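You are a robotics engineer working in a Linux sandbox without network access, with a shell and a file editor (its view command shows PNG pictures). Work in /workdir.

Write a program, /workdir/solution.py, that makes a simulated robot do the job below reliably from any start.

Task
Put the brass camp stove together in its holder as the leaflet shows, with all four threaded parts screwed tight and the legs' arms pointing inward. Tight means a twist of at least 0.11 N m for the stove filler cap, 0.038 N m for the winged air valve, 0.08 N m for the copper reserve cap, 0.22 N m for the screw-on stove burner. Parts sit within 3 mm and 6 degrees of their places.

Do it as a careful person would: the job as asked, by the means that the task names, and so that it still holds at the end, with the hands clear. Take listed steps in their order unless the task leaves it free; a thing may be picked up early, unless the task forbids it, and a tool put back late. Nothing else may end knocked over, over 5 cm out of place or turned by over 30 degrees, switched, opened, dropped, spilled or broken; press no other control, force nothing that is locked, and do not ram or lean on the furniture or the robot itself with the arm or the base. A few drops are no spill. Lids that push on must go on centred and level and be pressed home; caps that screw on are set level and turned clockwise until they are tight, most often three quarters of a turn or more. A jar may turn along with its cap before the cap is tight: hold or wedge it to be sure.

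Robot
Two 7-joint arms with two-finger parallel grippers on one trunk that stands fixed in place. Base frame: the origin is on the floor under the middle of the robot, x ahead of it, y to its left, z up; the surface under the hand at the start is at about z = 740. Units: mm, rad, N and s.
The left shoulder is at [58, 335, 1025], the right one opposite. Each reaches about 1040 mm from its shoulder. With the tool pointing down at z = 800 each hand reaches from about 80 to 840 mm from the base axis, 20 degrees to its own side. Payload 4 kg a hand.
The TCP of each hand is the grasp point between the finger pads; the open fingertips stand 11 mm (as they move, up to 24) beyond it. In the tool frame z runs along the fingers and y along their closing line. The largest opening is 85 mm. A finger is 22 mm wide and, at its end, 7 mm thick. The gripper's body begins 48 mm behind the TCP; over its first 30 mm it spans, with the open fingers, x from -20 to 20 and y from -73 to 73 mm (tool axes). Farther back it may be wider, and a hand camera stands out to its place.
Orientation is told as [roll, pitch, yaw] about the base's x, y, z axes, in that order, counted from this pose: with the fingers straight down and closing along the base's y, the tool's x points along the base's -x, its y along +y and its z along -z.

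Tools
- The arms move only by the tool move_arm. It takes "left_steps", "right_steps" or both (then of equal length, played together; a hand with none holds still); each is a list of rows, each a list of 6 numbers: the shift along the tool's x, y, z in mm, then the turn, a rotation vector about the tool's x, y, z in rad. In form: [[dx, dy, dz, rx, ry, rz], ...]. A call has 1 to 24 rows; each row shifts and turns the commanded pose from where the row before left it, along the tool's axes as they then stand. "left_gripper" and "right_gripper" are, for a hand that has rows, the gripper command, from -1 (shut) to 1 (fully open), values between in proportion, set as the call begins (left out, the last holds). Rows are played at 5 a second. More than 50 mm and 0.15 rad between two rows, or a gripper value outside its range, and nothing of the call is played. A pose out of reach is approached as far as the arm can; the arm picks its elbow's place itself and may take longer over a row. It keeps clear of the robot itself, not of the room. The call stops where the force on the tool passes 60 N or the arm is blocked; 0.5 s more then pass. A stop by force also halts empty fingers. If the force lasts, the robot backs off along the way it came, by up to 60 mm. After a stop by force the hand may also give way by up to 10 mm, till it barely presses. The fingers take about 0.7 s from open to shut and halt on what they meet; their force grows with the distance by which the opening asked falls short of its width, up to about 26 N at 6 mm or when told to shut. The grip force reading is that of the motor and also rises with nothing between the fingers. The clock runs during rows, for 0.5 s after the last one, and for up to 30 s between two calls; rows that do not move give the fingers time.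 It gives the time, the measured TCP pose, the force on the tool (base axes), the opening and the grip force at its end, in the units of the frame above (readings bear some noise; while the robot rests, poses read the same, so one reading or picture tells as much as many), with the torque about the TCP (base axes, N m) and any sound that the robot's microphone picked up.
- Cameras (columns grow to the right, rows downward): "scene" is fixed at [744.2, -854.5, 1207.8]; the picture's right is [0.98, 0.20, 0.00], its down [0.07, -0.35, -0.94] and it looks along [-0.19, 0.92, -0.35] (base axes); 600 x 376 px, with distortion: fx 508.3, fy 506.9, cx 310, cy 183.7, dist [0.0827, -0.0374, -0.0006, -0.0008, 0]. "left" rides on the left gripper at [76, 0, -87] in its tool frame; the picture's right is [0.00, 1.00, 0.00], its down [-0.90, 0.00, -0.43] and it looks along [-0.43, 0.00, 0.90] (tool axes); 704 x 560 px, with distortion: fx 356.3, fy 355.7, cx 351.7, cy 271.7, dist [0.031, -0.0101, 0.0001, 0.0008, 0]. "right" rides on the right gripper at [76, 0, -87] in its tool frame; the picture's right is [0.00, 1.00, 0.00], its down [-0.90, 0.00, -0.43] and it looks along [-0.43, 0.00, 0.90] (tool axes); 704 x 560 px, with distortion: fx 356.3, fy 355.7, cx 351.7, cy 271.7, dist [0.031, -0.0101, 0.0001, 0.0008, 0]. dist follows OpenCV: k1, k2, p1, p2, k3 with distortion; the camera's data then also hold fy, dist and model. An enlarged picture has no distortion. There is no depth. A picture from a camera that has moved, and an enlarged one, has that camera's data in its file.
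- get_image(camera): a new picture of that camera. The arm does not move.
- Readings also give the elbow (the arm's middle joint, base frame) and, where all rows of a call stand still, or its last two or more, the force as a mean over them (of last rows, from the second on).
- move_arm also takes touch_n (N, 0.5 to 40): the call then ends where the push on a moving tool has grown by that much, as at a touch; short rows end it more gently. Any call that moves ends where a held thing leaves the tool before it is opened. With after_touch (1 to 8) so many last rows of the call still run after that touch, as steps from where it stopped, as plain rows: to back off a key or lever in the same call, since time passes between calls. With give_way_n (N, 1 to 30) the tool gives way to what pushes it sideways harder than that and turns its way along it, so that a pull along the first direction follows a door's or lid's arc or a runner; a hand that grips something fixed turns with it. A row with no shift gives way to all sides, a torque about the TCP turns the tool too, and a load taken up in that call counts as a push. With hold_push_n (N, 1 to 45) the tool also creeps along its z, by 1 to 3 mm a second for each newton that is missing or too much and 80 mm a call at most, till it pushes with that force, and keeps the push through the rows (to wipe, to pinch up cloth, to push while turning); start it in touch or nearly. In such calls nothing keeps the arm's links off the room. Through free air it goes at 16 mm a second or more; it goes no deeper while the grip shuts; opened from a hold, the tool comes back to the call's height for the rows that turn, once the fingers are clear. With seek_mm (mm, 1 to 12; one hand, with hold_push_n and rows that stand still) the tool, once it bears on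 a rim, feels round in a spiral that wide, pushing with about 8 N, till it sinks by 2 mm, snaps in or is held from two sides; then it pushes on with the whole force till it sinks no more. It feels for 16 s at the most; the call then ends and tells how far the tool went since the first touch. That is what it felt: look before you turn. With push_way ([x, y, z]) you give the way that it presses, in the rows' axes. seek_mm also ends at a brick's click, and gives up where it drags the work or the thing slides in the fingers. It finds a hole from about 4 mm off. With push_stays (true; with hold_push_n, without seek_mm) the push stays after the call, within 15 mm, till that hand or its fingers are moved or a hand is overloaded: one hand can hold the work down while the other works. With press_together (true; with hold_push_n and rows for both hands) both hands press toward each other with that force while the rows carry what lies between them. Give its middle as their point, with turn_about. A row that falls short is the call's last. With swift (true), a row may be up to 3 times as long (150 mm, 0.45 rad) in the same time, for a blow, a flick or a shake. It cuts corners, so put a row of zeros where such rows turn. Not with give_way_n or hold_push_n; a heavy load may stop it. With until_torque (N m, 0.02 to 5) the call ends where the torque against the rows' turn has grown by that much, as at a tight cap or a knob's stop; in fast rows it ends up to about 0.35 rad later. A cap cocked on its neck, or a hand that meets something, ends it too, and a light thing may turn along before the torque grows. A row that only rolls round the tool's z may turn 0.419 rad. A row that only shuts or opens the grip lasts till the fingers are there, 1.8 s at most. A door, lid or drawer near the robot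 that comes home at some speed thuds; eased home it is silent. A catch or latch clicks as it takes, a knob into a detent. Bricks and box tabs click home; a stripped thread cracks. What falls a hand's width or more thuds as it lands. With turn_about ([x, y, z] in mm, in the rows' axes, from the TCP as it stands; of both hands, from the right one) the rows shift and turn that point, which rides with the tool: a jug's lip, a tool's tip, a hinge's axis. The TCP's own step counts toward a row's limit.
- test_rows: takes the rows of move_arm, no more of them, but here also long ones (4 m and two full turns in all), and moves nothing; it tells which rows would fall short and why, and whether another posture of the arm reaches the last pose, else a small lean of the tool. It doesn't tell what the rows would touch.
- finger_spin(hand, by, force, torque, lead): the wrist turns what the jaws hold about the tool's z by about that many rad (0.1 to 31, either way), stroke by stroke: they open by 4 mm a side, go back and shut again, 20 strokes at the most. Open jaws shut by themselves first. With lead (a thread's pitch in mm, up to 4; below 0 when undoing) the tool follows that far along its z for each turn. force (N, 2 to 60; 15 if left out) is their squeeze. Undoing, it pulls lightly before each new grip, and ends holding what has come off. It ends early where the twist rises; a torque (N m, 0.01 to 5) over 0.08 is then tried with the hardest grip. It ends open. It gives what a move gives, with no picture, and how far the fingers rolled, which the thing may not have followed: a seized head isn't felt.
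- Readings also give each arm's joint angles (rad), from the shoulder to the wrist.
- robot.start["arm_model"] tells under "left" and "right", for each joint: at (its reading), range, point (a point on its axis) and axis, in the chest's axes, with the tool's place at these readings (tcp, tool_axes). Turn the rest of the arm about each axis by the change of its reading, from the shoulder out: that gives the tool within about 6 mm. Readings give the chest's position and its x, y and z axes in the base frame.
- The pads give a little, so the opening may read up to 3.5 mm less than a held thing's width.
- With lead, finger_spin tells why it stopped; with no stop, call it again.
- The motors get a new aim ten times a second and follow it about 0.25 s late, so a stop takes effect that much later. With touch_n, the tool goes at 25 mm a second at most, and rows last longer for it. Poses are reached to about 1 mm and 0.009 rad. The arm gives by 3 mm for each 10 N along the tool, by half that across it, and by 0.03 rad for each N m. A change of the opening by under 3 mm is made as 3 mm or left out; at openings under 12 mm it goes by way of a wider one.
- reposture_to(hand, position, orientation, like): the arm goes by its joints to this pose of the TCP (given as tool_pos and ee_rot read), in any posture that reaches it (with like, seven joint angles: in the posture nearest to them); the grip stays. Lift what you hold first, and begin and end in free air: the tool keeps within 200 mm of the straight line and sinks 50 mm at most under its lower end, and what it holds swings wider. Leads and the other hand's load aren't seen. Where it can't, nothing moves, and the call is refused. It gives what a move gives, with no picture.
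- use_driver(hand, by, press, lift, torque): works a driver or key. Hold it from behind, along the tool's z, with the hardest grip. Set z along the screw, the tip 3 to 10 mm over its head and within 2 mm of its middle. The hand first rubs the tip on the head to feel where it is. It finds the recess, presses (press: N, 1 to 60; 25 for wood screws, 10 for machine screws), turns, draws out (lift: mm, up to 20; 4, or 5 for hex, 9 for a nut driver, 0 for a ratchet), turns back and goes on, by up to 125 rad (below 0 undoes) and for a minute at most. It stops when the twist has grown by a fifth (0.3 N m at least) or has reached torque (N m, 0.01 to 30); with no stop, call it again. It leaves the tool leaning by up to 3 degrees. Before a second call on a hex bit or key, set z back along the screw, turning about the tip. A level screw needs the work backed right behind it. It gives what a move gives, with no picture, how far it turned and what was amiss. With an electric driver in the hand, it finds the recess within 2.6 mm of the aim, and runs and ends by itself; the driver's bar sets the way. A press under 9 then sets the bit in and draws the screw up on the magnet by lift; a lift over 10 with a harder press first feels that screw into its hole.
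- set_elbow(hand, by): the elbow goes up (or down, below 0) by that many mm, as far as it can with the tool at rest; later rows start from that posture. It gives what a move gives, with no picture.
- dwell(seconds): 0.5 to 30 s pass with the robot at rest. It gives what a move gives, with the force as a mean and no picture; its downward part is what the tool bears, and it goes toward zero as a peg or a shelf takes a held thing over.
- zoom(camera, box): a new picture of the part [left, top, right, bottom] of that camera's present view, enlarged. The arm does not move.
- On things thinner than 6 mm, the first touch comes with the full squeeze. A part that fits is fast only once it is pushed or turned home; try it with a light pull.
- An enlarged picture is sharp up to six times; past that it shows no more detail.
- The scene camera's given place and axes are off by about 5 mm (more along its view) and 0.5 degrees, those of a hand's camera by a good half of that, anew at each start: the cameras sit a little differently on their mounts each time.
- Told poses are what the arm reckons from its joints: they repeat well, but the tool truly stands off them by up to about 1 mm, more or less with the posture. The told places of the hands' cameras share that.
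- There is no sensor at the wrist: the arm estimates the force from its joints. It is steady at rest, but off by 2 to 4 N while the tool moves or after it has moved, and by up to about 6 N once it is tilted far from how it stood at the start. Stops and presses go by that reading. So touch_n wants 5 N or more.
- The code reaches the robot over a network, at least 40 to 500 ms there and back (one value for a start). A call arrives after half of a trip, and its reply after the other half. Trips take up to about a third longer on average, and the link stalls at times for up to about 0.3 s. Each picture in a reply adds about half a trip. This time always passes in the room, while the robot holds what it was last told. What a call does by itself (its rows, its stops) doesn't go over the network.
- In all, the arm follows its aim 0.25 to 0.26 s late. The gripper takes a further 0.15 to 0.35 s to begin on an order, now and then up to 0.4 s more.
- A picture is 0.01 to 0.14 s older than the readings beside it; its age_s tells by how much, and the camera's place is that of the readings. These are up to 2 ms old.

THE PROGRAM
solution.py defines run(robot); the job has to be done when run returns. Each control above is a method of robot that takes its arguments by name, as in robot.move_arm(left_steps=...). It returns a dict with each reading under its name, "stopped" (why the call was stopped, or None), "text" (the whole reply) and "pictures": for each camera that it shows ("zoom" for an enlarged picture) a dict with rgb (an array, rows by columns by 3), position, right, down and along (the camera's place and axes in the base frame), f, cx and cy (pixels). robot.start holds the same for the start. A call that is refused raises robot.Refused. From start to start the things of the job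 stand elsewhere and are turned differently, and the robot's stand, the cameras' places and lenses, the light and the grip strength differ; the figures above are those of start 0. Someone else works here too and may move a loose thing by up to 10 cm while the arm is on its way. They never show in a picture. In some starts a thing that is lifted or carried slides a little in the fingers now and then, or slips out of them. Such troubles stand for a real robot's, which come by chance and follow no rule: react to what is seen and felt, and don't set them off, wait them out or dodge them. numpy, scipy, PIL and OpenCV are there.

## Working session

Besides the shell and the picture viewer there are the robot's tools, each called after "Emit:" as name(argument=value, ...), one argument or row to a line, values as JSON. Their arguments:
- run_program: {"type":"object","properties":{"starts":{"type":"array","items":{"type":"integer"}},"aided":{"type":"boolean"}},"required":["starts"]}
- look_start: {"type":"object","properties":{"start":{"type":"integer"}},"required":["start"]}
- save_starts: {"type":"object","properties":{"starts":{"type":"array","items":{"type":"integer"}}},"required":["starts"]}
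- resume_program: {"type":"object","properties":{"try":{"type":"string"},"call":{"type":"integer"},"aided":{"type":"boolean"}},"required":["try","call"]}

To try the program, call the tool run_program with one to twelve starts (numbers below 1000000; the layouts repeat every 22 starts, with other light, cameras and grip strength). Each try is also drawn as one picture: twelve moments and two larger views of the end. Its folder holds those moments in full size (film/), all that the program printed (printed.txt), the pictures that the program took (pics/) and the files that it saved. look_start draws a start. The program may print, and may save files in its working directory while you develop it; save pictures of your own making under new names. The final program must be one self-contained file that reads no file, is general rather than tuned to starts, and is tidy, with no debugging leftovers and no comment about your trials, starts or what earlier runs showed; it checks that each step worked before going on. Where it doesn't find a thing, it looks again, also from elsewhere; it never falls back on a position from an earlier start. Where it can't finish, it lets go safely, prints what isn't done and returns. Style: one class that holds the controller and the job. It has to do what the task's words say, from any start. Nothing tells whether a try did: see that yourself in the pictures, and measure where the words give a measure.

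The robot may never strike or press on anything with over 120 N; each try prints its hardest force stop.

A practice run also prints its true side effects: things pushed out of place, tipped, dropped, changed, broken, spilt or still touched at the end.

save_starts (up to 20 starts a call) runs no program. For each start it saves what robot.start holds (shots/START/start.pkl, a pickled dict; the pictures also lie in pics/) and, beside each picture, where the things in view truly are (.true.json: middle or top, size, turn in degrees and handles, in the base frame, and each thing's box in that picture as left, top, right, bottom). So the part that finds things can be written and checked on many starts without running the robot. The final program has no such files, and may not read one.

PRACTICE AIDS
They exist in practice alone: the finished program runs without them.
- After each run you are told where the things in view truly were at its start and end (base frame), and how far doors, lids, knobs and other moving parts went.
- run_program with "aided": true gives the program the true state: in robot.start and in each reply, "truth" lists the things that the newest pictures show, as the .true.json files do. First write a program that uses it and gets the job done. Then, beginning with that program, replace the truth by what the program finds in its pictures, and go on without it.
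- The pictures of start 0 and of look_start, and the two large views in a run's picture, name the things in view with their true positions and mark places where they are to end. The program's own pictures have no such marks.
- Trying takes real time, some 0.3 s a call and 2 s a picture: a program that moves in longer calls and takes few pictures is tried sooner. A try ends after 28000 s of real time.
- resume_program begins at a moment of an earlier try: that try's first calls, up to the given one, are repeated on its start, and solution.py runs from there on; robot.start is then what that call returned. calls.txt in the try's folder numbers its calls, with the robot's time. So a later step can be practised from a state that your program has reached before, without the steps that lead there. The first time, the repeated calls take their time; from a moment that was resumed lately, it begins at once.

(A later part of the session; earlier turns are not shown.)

Emit:
run_program(
  starts=[233,234,235,237,238,239,240,241,242,243,244,245],
)

```text
start 233: the program ran to its end; ended at 1476 s after 878 calls; force stops 0; side effects: none; picture: runs/059_start233/film.png
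truly, at the start (base frame, mm): spirit cup middle [381.0, 134.0, 758.0], turned -177.0 degrees; inner flame cap middle [569.0, -248.0, 749.0], turned 11.0 degrees; black outer flame cap middle [568.0, -81.0, 758.0], turned -36.0 degrees; stove windshield middle [357.0, -50.0, 781.0], turned 24.0 degrees; stove leg middle [295.0, 109.0, 820.0], turned -132.0 degrees; stove leg middle [332.0, 75.0, 820.0], turned -132.0 degrees; stove leg middle [369.0, 42.0, 820.0], turned -132.0 degrees; iron pot ring middle [458.0, 215.0, 768.0], turned -42.0 degrees; stove filler cap middle [424.0, -91.0, 751.0], turned 103.0 degrees; winged air valve middle [509.0, -210.0, 746.0], turned -75.0 degrees; copper reserve cap middle [498.0, -144.0, 749.0], turned -118.0 degrees; screw-on stove burner middle [839.0, -105.0, 758.0], turned -177.0 degrees; brass stove body middle [575.0, 57.0, 796.0], turned -45.0 degrees; stove frame board middle [398.0, 148.0, 756.0], turned -42.0 degrees; stove leaflet middle [752.0, 262.0, 873.0], turned -50.0 degrees; stove burner board middle [678.0, -97.0, 751.0], turned -44.0 degrees
truly, at the end (base frame, mm): spirit cup middle [566.0, 56.0, 833.0], turned 62.0 degrees; black outer flame cap middle [566.0, 56.0, 882.0], turned -66.0 degrees; stove windshield middle [566.0, 57.0, 850.0], turned -4.0 degrees; stove leg middle [605.0, 96.0, 851.0], turned 45.0 degrees; stove leg middle [511.0, 71.0, 851.0], turned 164.0 degrees; stove leg middle [580.0, 1.0, 851.0], turned -75.0 degrees; iron pot ring middle [565.0, 55.0, 914.0], turned -105.0 degrees; stove filler cap middle [534.0, 24.0, 828.0], turned 124.0 degrees; winged air valve middle [534.0, 24.0, 842.0], turned -166.0 degrees; copper reserve cap middle [554.0, 100.0, 824.0], turned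 -109.0 degrees; screw-on stove burner middle [566.0, 56.0, 857.0], turned -93.0 degrees; light switch rocker middle [802.0, 660.0, 1193.0], turned to 7.0 degrees (shut -7.0, open 7.0)
truly, parts that move: light switch rocker turns from -7 (shut) to 7 (open) degrees: 7 at the start, 7 to 7 on the way, 7 at the end
The stove is put together.

start 234: the program ran to its end; ended at 1789 s after 904 calls; force stops 0; side effects: none; picture: runs/059_start234/film.png
truly, at the start (base frame, mm): spirit cup middle [439.0, -160.0, 746.0], turned -57.0 degrees; inner flame cap middle [629.0, 69.0, 749.0], turned 77.0 degrees; black outer flame cap middle [491.0, -80.0, 752.0], turned -82.0 degrees; stove windshield middle [407.0, 93.0, 787.0], turned -47.0 degrees; stove leg middle [354.0, 58.0, 820.0], turned -137.0 degrees; stove leg middle [388.0, 21.0, 820.0], turned -137.0 degrees; stove leg middle [422.0, -16.0, 820.0], turned -137.0 degrees; iron pot ring middle [526.0, 148.0, 768.0], turned -47.0 degrees; stove filler cap middle [841.0, -91.0, 751.0], turned -81.0 degrees; winged air valve middle [524.0, -149.0, 746.0], turned -23.0 degrees; copper reserve cap middle [690.0, -114.0, 751.0], turned -135.0 degrees; screw-on stove burner middle [579.0, -316.0, 757.0], turned 1.0 degrees; stove frame board middle [460.0, 87.0, 756.0], turned -47.0 degrees; brass stove body middle [610.0, -49.0, 796.0], turned -45.0 degrees
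truly, at the end (base frame, mm): spirit cup middle [601.0, -49.0, 833.0], turned -27.0 degrees; inner flame cap middle [600.0, -49.0, 879.0], turned 16.0 degrees; black outer flame cap middle [601.0, -49.0, 882.0], turned -130.0 degrees; stove windshield middle [601.0, -48.0, 850.0], turned -93.0 degrees; stove leg middle [641.0, -10.0, 851.0], turned 45.0 degrees; stove leg middle [547.0, -34.0, 851.0], turned 165.0 degrees; stove leg middle [615.0, -104.0, 851.0], turned -76.0 degrees; iron pot ring middle [601.0, -49.0, 914.0], turned -166.0 degrees; stove filler cap middle [569.0, -81.0, 828.0], turned -97.0 degrees; winged air valve middle [569.0, -81.0, 842.0], turned -165.0 degrees; screw-on stove burner middle [601.0, -49.0, 857.0], turned -115.0 degrees; door lever middle [644.0, 801.0, 1021.0], turned to -0.0 degrees (shut 0.0, open 40.0); light switch rocker middle [837.0, 554.0, 1193.0], turned to 7.0 degrees (shut -7.0, open 7.0)
truly, parts that move: light switch rocker turns from -7 (shut) to 7 (open) degrees: 7 at the start, 7 to 7 on the way, 7 at the end; door lever turns from 0 (shut) to 40 (open) degrees: -0 at the start, -0 to -0 on the way, -0 at the end
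The stove is put together.

start 235: the program ran to its end; ended at 1872 s after 945 calls; force stops 0; side effects: none; picture: runs/059_start235/film.png
truly, at the start (base frame, mm): spirit cup middle [514.0, -67.0, 746.0], turned 133.0 degrees; inner flame cap middle [643.0, -211.0, 749.0], turned -171.0 degrees; black outer flame cap middle [809.0, -144.0, 764.0], turned 53.0 degrees; stove windshield middle [393.0, 5.0, 782.0], turned -61.0 degrees; stove leg middle [382.0, 132.0, 820.0], turned -132.0 degrees; stove leg middle [419.0, 99.0, 820.0], turned -132.0 degrees; stove leg middle [456.0, 65.0, 820.0], turned -132.0 degrees; iron pot ring middle [545.0, 239.0, 768.0], turned -42.0 degrees; stove filler cap middle [855.0, -25.0, 763.0], turned -153.0 degrees; winged air valve middle [698.0, 173.0, 746.0], turned -130.0 degrees; copper reserve cap middle [798.0, 35.0, 761.0], turned 104.0 degrees; screw-on stove burner middle [750.0, -243.0, 757.0], turned -165.0 degrees; stove frame board middle [485.0, 172.0, 756.0], turned -42.0 degrees; brass stove body middle [645.0, 57.0, 796.0], turned -45.0 degrees; stove burner board middle [750.0, -99.0, 751.0], turned -45.0 degrees
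truly, at the end (base frame, mm): spirit cup middle [638.0, 57.0, 833.0], turned 163.0 degrees; black outer flame cap middle [638.0, 56.0, 882.0], turned 69.0 degrees; stove windshield middle [638.0, 57.0, 850.0], turned 3.0 degrees; stove leg middle [677.0, 96.0, 851.0], turned 45.0 degrees; stove leg middle [583.0, 71.0, 851.0], turned 165.0 degrees; stove leg middle [651.0, 3.0, 851.0], turned -75.0 degrees; iron pot ring middle [638.0, 56.0, 914.0], turned -45.0 degrees; stove filler cap middle [605.0, 25.0, 828.0], turned -82.0 degrees; winged air valve middle [605.0, 25.0, 842.0], turned 150.0 degrees; copper reserve cap middle [626.0, 100.0, 824.0], turned 109.0 degrees; screw-on stove burner middle [637.0, 57.0, 857.0], turned -142.0 degrees
Setback with the reserve cap: it is no longer where it was.
The stove is put together.

start 237: the program ran to its end; ended at 1535 s after 942 calls; force stops 0; side effects: none; picture: runs/059_start237/film.png
truly, at the start (base frame, mm): spirit cup middle [374.0, -33.0, 746.0], turned 174.0 degrees; inner flame cap middle [693.0, -90.0, 749.0], turned 135.0 degrees; black outer flame cap middle [660.0, 30.0, 752.0], turned 31.0 degrees; stove windshield middle [496.0, 179.0, 787.0], turned 172.0 degrees; stove leg middle [428.0, 234.0, 820.0], turned 176.0 degrees; stove leg middle [424.0, 184.0, 820.0], turned 176.0 degrees; stove leg middle [421.0, 134.0, 820.0], turned 176.0 degrees; iron pot ring middle [612.0, 171.0, 768.0], turned -94.0 degrees; stove filler cap middle [445.0, -63.0, 751.0], turned 117.0 degrees; winged air valve middle [359.0, -173.0, 758.0], turned 31.0 degrees; copper reserve cap middle [423.0, -253.0, 761.0], turned -70.0 degrees; screw-on stove burner middle [674.0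, -300.0, 757.0], turned 54.0 degrees; stove frame board middle [522.0, 177.0, 756.0], turned -94.0 degrees; brass stove body middle [547.0, -16.0, 796.0], turned -90.0 degrees; stove burner board middle [469.0, -239.0, 751.0], turned -90.0 degrees
truly, at the end (base frame, mm): spirit cup middle [540.0, -11.0, 833.0], turned 128.0 degrees; inner flame cap middle [540.0, -10.0, 879.0], turned 149.0 degrees; black outer flame cap middle [541.0, -9.0, 882.0], turned 61.0 degrees; stove windshield middle [539.0, -10.0, 850.0], turned -173.0 degrees; stove leg middle [596.0, -11.0, 851.0], turned -1.0 degrees; stove leg middle [512.0, 39.0, 851.0], turned 119.0 degrees; stove leg middle [511.0, -58.0, 851.0], turned -121.0 degrees; iron pot ring middle [540.0, -10.0, 914.0], turned -30.0 degrees; stove filler cap middle [495.0, -10.0, 828.0], turned -154.0 degrees; winged air valve middle [495.0, -10.0, 842.0], turned 14.0 degrees; copper reserve cap middle [563.0, 29.0, 824.0], turned -29.0 degrees; stove burner board middle [469.0, -239.0, 751.0], turned -90.0 degrees
Setback with the filler cap: it is no longer where it was.
The stove is put together.

start 238: the program ran to its end; ended at 1703 s after 942 calls; force stops 0; side effects: none; picture: runs/059_start238/film.png
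truly, at the start (base frame, mm): spirit cup middle [423.0, 21.0, 746.0], turned -54.0 degrees; inner flame cap middle [699.0, -182.0, 749.0], turned -32.0 degrees; black outer flame cap middle [626.0, -211.0, 752.0], turned 33.0 degrees; stove windshield middle [371.0, 273.0, 787.0], turned 113.0 degrees; stove leg middle [315.0, 228.0, 820.0], turned -139.0 degrees; stove leg middle [348.0, 190.0, 820.0], turned -139.0 degrees; stove leg middle [381.0, 153.0, 820.0], turned -139.0 degrees; iron pot ring middle [491.0, 313.0, 768.0], turned -49.0 degrees; stove filler cap middle [457.0, -25.0, 751.0], turned 135.0 degrees; winged air valve middle [706.0, 218.0, 746.0], turned 70.0 degrees; copper reserve cap middle [479.0, -76.0, 749.0], turned -38.0 degrees; screw-on stove burner middle [802.0, 40.0, 769.0], turned -103.0 degrees; brass stove body middle [575.0, 128.0, 796.0], turned -45.0 degrees; stove leaflet middle [792.0, 366.0, 873.0], turned -56.0 degrees; stove frame board middle [423.0, 255.0, 756.0], turned -49.0 degrees; stove burner board middle [698.0, -19.0, 751.0], turned -46.0 degrees
truly, at the end (base frame, mm): spirit cup middle [565.0, 127.0, 833.0], turned -86.0 degrees; black outer flame cap middle [566.0, 128.0, 882.0], turned 2.0 degrees; stove windshield middle [565.0, 128.0, 850.0], turned 101.0 degrees; stove leg middle [606.0, 166.0, 851.0], turned 44.0 degrees; stove leg middle [512.0, 142.0, 851.0], turned 164.0 degrees; stove leg middle [579.0, 73.0, 851.0], turned -75.0 degrees; iron pot ring middle [566.0, 127.0, 914.0], turned -45.0 degrees; stove filler cap middle [534.0, 96.0, 828.0], turned 118.0 degrees; winged air valve middle [534.0, 96.0, 842.0], turned 149.0 degrees; screw-on stove burner middle [566.0, 127.0, 857.0],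 turned -174.0 degrees; stove frame board middle [423.0, 255.0, 756.0], turned -49.0 degrees
truly, parts that move: light switch rocker turns from -7 (shut) to 7 (open) degrees: 7 at the start, 7 to 7 on the way, 7 at the end
The stove is put together.

start 239: the program ran to its end; ended at 1680 s after 990 calls; force stops 0; side effects: none; picture: runs/059_start239/film.png
truly, at the start (base frame, mm): spirit cup middle [410.0, 160.0, 758.0], turned 57.0 degrees; inner flame cap middle [845.0, -94.0, 749.0], turned 81.0 degrees; black outer flame cap middle [588.0, -233.0, 752.0], turned -50.0 degrees; stove windshield middle [435.0, -30.0, 775.0], turned 47.0 degrees; stove leg middle [331.0, 150.0, 820.0], turned -133.0 degrees; stove leg middle [367.0, 116.0, 820.0], turned -133.0 degrees; stove leg middle [404.0, 82.0, 820.0], turned -133.0 degrees; iron pot ring middle [496.0, 253.0, 768.0], turned -43.0 degrees; stove filler cap middle [489.0, -151.0, 751.0], turned -176.0 degrees; winged air valve middle [553.0, -206.0, 746.0], turned -43.0 degrees; copper reserve cap middle [761.0, 28.0, 761.0], turned 40.0 degrees; screw-on stove burner middle [630.0, -106.0, 769.0], turned 100.0 degrees; stove frame board middle [434.0, 187.0, 756.0], turned -43.0 degrees; brass stove body middle [575.0, 57.0, 796.0], turned -45.0 degrees; stove burner board middle [681.0, -79.0, 751.0], turned -43.0 degrees; stove leaflet middle [754.0, 318.0, 873.0], turned -42.0 degrees
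truly, at the end (base frame, mm): spirit cup middle [566.0, 57.0, 833.0], turned -3.0 degrees; black outer flame cap middle [565.0, 56.0, 882.0], turned -21.0 degrees; stove windshield middle [566.0, 57.0, 850.0], turned 32.0 degrees; stove leg middle [606.0, 96.0, 851.0], turned 44.0 degrees; stove leg middle [512.0, 72.0, 851.0], turned 164.0 degrees; stove leg middle [580.0, 2.0, 851.0], turned -75.0 degrees; iron pot ring middle [565.0, 56.0, 914.0], turned -45.0 degrees; stove filler cap middle [534.0, 25.0, 828.0], turned -177.0 degrees; winged air valve middle [534.0, 25.0, 842.0], turned -166.0 degrees; copper reserve cap middle [554.0, 100.0, 824.0], turned 94.0 degrees; screw-on stove burner middle [566.0, 57.0, 857.0], turned 25.0 degrees; light switch rocker middle [802.0, 660.0, 1193.0], turned to 7.0 degrees (shut -7.0, open 7.0); stove frame board middle [434.0, 187.0, 756.0], turned -43.0 degrees; stove leaflet middle [754.0, 318.0, 873.0], turned -42.0 degrees
truly, parts that move: light switch rocker turns from -7 (shut) to 7 (open) degrees: 7 at the start, 7 to 7 on the way, 7 at the end; door lever turns from 0 (shut) to 40 (open) degrees: -0 at the start, -0 to -0 on the way, -0 at the end
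Setback with the reserve cap: it slipped in the fingers.
Setback with the burner: it slipped in the fingers.
The stove is put together.

start 240: the program ran to its end; ended at 1660 s after 916 calls; force stops 0; side effects: none; picture: runs/059_start240/film.png
truly, at the start (base frame, mm): spirit cup middle [387.0, -109.0, 746.0], turned -65.0 degrees; inner flame cap middle [727.0, 106.0, 749.0], turned -136.0 degrees; black outer flame cap middle [590.0, -282.0, 752.0], turned 67.0 degrees; stove windshield middle [531.0, 227.0, 787.0], turned 20.0 degrees; stove leg middle [462.0, 288.0, 820.0], turned 179.0 degrees; stove leg middle [460.0, 238.0, 820.0], turned 179.0 degrees; stove leg middle [459.0, 188.0, 820.0], turned 179.0 degrees; iron pot ring middle [649.0, 234.0, 768.0], turned -91.0 degrees; stove filler cap middle [412.0, 40.0, 751.0], turned 45.0 degrees; winged air valve middle [410.0, -244.0, 746.0], turned 100.0 degrees; copper reserve cap middle [517.0, -93.0, 761.0], turned 139.0 degrees; screw-on stove burner middle [440.0, 114.0, 758.0], turned 172.0 degrees; stove frame board middle [559.0, 235.0, 756.0], turned -91.0 degrees; brass stove body middle [597.0, 34.0, 796.0], turned -90.0 degrees; stove burner board middle [576.0, -141.0, 751.0], turned -89.0 degrees
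truly, at the end (base frame, mm): spirit cup middle [591.0, 40.0, 833.0], turned -63.0 degrees; inner flame cap middle [590.0, 41.0, 879.0], turned -136.0 degrees; black outer flame cap middle [590.0, 40.0, 882.0], turned 63.0 degrees; stove windshield middle [590.0, 41.0, 850.0], turned 80.0 degrees; stove leg middle [646.0, 40.0, 851.0], turned -1.0 degrees; stove leg middle [562.0, 90.0, 851.0], turned 119.0 degrees; stove leg middle [561.0, -8.0, 851.0], turned -120.0 degrees; iron pot ring middle [590.0, 40.0, 914.0], turned -30.0 degrees; stove filler cap middle [545.0, 41.0, 828.0], turned 47.0 degrees; winged air valve middle [545.0, 41.0, 842.0], turned -136.0 degrees; copper reserve cap middle [613.0, 79.0, 824.0], turned 164.0 degrees; screw-on stove burner middle [590.0, 40.0, 857.0], turned 143.0 degrees; stove frame board middle [559.0, 236.0, 756.0], turned -91.0 degrees
The stove is put together.

start 241: the program ran to its end; ended at 1892 s after 935 calls; force stops 0; side effects: none; picture: runs/059_start241/film.png
truly, at the start (base frame, mm): spirit cup middle [404.0, 116.0, 746.0], turned 74.0 degrees; inner flame cap middle [568.0, -91.0, 761.0], turned -19.0 degrees; black outer flame cap middle [489.0, 14.0, 752.0], turned 98.0 degrees; stove windshield middle [362.0, 298.0, 775.0], turned 65.0 degrees; stove leg middle [458.0, 286.0, 820.0], turned -179.0 degrees; stove leg middle [460.0, 236.0, 820.0], turned -179.0 degrees; stove leg middle [461.0, 186.0, 820.0], turned -179.0 degrees; iron pot ring middle [648.0, 241.0, 768.0], turned -89.0 degrees; stove filler cap middle [430.0, -248.0, 751.0], turned -135.0 degrees; winged air valve middle [674.0, -277.0, 746.0], turned 139.0 degrees; copper reserve cap middle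 [465.0, 63.0, 749.0], turned -175.0 degrees; screw-on stove burner middle [380.0, -142.0, 758.0], turned 57.0 degrees; stove frame board middle [558.0, 238.0, 756.0], turned -89.0 degrees; brass stove body middle [597.0, 34.0, 796.0], turned -90.0 degrees; stove burner board middle [565.0, -145.0, 751.0], turned -91.0 degrees
truly, at the end (base frame, mm): spirit cup middle [589.0, 40.0, 833.0], turned -17.0 degrees; inner flame cap middle [590.0, 40.0, 879.0], turned -63.0 degrees; black outer flame cap middle [590.0, 40.0, 882.0], turned 127.0 degrees; stove windshield middle [590.0, 40.0, 850.0], turned 95.0 degrees; stove leg middle [646.0, 40.0, 851.0], turned 0.0 degrees; stove leg middle [562.0, 89.0, 851.0], turned 119.0 degrees; stove leg middle [561.0, -9.0, 851.0], turned -121.0 degrees; iron pot ring middle [591.0, 40.0, 914.0], turned -30.0 degrees; stove filler cap middle [544.0, 40.0, 828.0], turned 160.0 degrees; winged air valve middle [544.0, 40.0, 842.0], turned -150.0 degrees; copper reserve cap middle [612.0, 79.0, 824.0], turned 149.0 degrees; screw-on stove burner middle [589.0, 40.0, 857.0], turned -56.0 degrees; stove frame board middle [558.0, 238.0, 756.0], turned -89.0 degrees
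The stove is put together.

start 242: the program ran to its end; ended at 1657 s after 871 calls; force stops 0; side effects: st burner on the floor; picture: runs/059_start242/film.png
truly, at the start (base frame, mm): spirit cup middle [523.0, -96.0, 746.0], turned -8.0 degrees; inner flame cap middle [821.0, 16.0, 750.0], turned -40.0 degrees; black outer flame cap middle [906.0, -68.0, 755.0], turned -75.0 degrees; stove windshield middle [414.0, 151.0, 787.0], turned -41.0 degrees; stove leg middle [364.0, 110.0, 820.0], turned -131.0 degrees; stove leg middle [402.0, 77.0, 820.0], turned -131.0 degrees; stove leg middle [439.0, 44.0, 820.0], turned -131.0 degrees; iron pot ring middle [526.0, 218.0, 768.0], turned -41.0 degrees; stove filler cap middle [513.0, -177.0, 751.0], turned -140.0 degrees; winged air valve middle [703.0, 121.0, 746.0], turned -3.0 degrees; copper reserve cap middle [831.0, -43.0, 761.0], turned 127.0 degrees; screw-on stove burner middle [587.0, -255.0, 758.0], turned -78.0 degrees; brass stove body middle [610.0, 22.0, 796.0], turned -45.0 degrees; stove frame board middle [467.0, 150.0, 756.0], turned -41.0 degrees; stove leaflet middle [794.0, 253.0, 873.0], turned -50.0 degrees; stove burner board middle [731.0, -118.0, 751.0], turned -45.0 degrees
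truly, at the end (base frame, mm): spirit cup middle [602.0, 22.0, 833.0], turned 36.0 degrees; inner flame cap middle [821.0, 16.0, 750.0], turned -40.0 degrees; black outer flame cap middle [906.0, -68.0, 755.0], turned -75.0 degrees; stove windshield middle [414.0, 151.0, 787.0], turned -41.0 degrees; stove leg middle [364.0, 110.0, 820.0], turned -131.0 degrees; stove leg middle [402.0, 77.0, 820.0], turned -131.0 degrees; stove leg middle [439.0, 44.0, 820.0], turned -131.0 degrees; iron pot ring middle [526.0, 218.0, 768.0], turned -41.0 degrees; stove filler cap middle [569.0, -10.0, 828.0], turned -104.0 degrees; winged air valve middle [569.0, -10.0, 842.0], turned -165.0 degrees; copper reserve cap middle [590.0, 65.0, 824.0], turned 121.0 degrees
Setback with the burner: it slipped in the fingers.
Stopped: the burner was not found.
Not done: seating the burner, seating the inner flame cap, seating the outer flame cap, seating the windshield, seating the leg, seating the leg, seating the leg, seating the pot ring.

start 243: the program ran to its end; ended at 2165 s after 1019 calls; force stops 0; side effects: none; picture: runs/059_start243/film.png
truly, at the start (base frame, mm): spirit cup middle [422.0, -60.0, 746.0], turned -157.0 degrees; inner flame cap middle [646.0, -144.0, 761.0], turned 150.0 degrees; black outer flame cap middle [582.0, -272.0, 755.0], turned 135.0 degrees; stove windshield middle [374.0, 190.0, 787.0], turned -48.0 degrees; stove leg middle [321.0, 154.0, 820.0], turned -138.0 degrees; stove leg middle [355.0, 118.0, 820.0], turned -138.0 degrees; stove leg middle [388.0, 81.0, 820.0], turned -138.0 degrees; iron pot ring middle [493.0, 245.0, 768.0], turned -48.0 degrees; stove filler cap middle [494.0, -11.0, 751.0],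 turned -109.0 degrees; winged air valve middle [767.0, 53.0, 746.0], turned -84.0 degrees; copper reserve cap middle [739.0, 4.0, 751.0], turned -32.0 degrees; screw-on stove burner middle [444.0, -126.0, 757.0], turned 154.0 degrees; brass stove body middle [575.0, 57.0, 796.0], turned -45.0 degrees; stove burner board middle [691.0, -148.0, 751.0], turned -34.0 degrees; stove frame board middle [427.0, 184.0, 756.0], turned -48.0 degrees
truly, at the end (base frame, mm): spirit cup middle [565.0, 57.0, 833.0], turned -143.0 degrees; inner flame cap middle [566.0, 57.0, 879.0], turned 164.0 degrees; black outer flame cap middle [565.0, 56.0, 882.0], turned 73.0 degrees; stove windshield middle [566.0, 57.0, 850.0], turned -45.0 degrees; stove leg middle [605.0, 96.0, 851.0], turned 44.0 degrees; stove leg middle [511.0, 72.0, 851.0], turned 164.0 degrees; stove leg middle [580.0, 3.0, 851.0], turned -76.0 degrees; iron pot ring middle [566.0, 55.0, 914.0], turned -106.0 degrees; stove filler cap middle [534.0, 25.0, 828.0], turned -143.0 degrees; winged air valve middle [534.0, 25.0, 842.0], turned -166.0 degrees; copper reserve cap middle [555.0, 100.0, 824.0], turned -28.0 degrees; screw-on stove burner middle [566.0, 57.0, 857.0], turned 151.0 degrees; stove frame board middle [427.0, 184.0, 756.0], turned -48.0 degrees; door lever middle [609.0, 907.0, 1021.0], turned to -0.0 degrees (shut 0.0, open 40.0)
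truly, parts that move: door lever turns from 0 (shut) to 40 (open) degrees: -0 at the start, -0 to -0 on the way, -0 at the end
Setback with the filler cap: it is no longer where it was.
The stove is put together.

start 244: the program ran to its end; ended at 1723 s after 1015 calls; force stops 0; side effects: none; picture: runs/059_start244/film.png
truly, at the start (base frame, mm): spirit cup middle [670.0, 67.0, 746.0], turned 70.0 degrees; inner flame cap middle [800.0, -44.0, 749.0], turned -35.0 degrees; black outer flame cap middle [551.0, -196.0, 752.0], turned 153.0 degrees; stove windshield middle [430.0, -125.0, 775.0], turned 170.0 degrees; stove leg middle [333.0, 8.0, 820.0], turned -133.0 degrees; stove leg middle [369.0, -26.0, 820.0], turned -133.0 degrees; stove leg middle [406.0, -60.0, 820.0], turned -133.0 degrees; iron pot ring middle [497.0, 112.0, 768.0], turned -43.0 degrees; stove filler cap middle [486.0, -186.0, 751.0], turned 28.0 degrees; winged air valve middle [777.0, -360.0, 746.0], turned 18.0 degrees; copper reserve cap middle [631.0, -349.0, 749.0], turned 126.0 degrees; screw-on stove burner middle [789.0, -244.0, 766.0], turned -32.0 degrees; stove frame board middle [436.0, 46.0, 756.0], turned -43.0 degrees; brass stove body middle [610.0, -49.0, 796.0], turned -45.0 degrees; stove burner board middle [714.0, -205.0, 751.0], turned -45.0 degrees; stove leaflet middle [787.0, 187.0, 873.0], turned -40.0 degrees
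truly, at the end (base frame, mm): spirit cup middle [601.0, -49.0, 833.0], turned 100.0 degrees; inner flame cap middle [602.0, -50.0, 879.0], turned -79.0 degrees; black outer flame cap middle [601.0, -50.0, 882.0], turned -177.0 degrees; stove windshield middle [602.0, -49.0, 850.0], turned 33.0 degrees; stove leg middle [641.0, -10.0, 851.0], turned 45.0 degrees; stove leg middle [548.0, -34.0, 851.0], turned 165.0 degrees; stove leg middle [616.0, -104.0, 851.0], turned -75.0 degrees; iron pot ring middle [602.0, -49.0, 914.0], turned -165.0 degrees; stove filler cap middle [569.0, -81.0, 828.0], turned 156.0 degrees; winged air valve middle [569.0, -81.0, 842.0], turned -165.0 degrees; copper reserve cap middle [590.0, -6.0, 824.0], turned 121.0 degrees; screw-on stove burner middle [602.0, -49.0, 857.0], turned 9.0 degrees
Setback with the filler cap: it slipped in the fingers.
Setback with the burner: it slipped in the fingers.
The stove is put together.

start 245: the program ran to its end; ended at 2235 s after 1231 calls; force stops 0; side effects: none; picture: runs/059_start245/film.png
truly, at the start (base frame, mm): spirit cup middle [641.0, 184.0, 746.0], turned -138.0 degrees; inner flame cap middle [613.0, -257.0, 749.0], turned -97.0 degrees; black outer flame cap middle [670.0, 119.0, 752.0], turned -27.0 degrees; stove windshield middle [455.0, -71.0, 775.0], turned 34.0 degrees; stove leg middle [286.0, 120.0, 820.0], turned -133.0 degrees; stove leg middle [322.0, 86.0, 820.0], turned -133.0 degrees; stove leg middle [359.0, 52.0, 820.0], turned -133.0 degrees; iron pot ring middle [451.0, 224.0, 768.0], turned -43.0 degrees; stove filler cap middle [454.0, 17.0, 751.0], turned -139.0 degrees; winged air valve middle [579.0, -105.0, 758.0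], turned -39.0 degrees; copper reserve cap middle [396.0, -35.0, 749.0], turned 1.0 degrees; screw-on stove burner middle [709.0, 32.0, 768.0], turned -173.0 degrees; stove frame board middle [389.0, 158.0, 756.0], turned -43.0 degrees; brass stove body middle [575.0, 57.0, 796.0], turned -45.0 degrees; stove burner board middle [679.0, -99.0, 751.0], turned -45.0 degrees; stove leaflet middle [783.0, 274.0, 873.0], turned -39.0 degrees
truly, at the end (base frame, mm): spirit cup middle [566.0, 56.0, 833.0], turned -105.0 degrees; inner flame cap middle [613.0, -257.0, 749.0], turned -97.0 degrees; black outer flame cap middle [670.0, 119.0, 752.0], turned -27.0 degrees; stove windshield middle [532.0, -82.0, 775.0], turned 33.0 degrees; stove leg middle [286.0, 120.0, 820.0], turned -133.0 degrees; stove leg middle [322.0, 86.0, 820.0], turned -133.0 degrees; stove leg middle [359.0, 52.0, 820.0], turned -133.0 degrees; iron pot ring middle [451.0, 224.0, 768.0], turned -43.0 degrees; stove filler cap middle [534.0, 25.0, 828.0], turned -85.0 degrees; winged air valve middle [534.0, 25.0, 842.0], turned -166.0 degrees; copper reserve cap middle [554.0, 100.0, 824.0], turned 54.0 degrees; screw-on stove burner middle [529.0, -76.0, 767.0], turned -178.0 degrees; light switch rocker middle [802.0, 660.0, 1193.0], turned to 7.0 degrees (shut -7.0, open 7.0)
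truly, parts that move: light switch rocker turns from -7 (shut) to 7 (open) degrees: 7 at the start, 7 to 7 on the way, 7 at the end; door lever turns from 0 (shut) to 40 (open) degrees: -0 at the start, -0 to -0 on the way, -0 at the end
Setback with the burner: the arm did not get there.
Setback with the burner: the fingers met something on the way to it.
Setback with the burner: the fingers met something on the way to it.
Setback with the burner: the fingers met something on the way to it.
Setback with the burner: the fingers met something on the way to it.
Setback with the burner: the fingers met something on the way to it.
Setback with the burner: the fingers met something on the way to it.
Setback with the burner: the fingers met something on the way to it.
Setback with the burner: the fingers met something on the way to it.
Setback with the burner: the fingers met something on the way to it.
Setback with the burner: the fingers met something on the way to it.
Setback with the burner: the fingers met something on the way to it.
Setback with the burner: the fingers met something on the way to it.
Setback with the burner: the fingers met something on the way to it.
Stopped: the burner was not found.
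Not done: seating the burner, seating the inner flame cap, seating the outer flame cap, seating the windshield, seating the leg, seating the leg, seating the leg, seating the pot ring.
```

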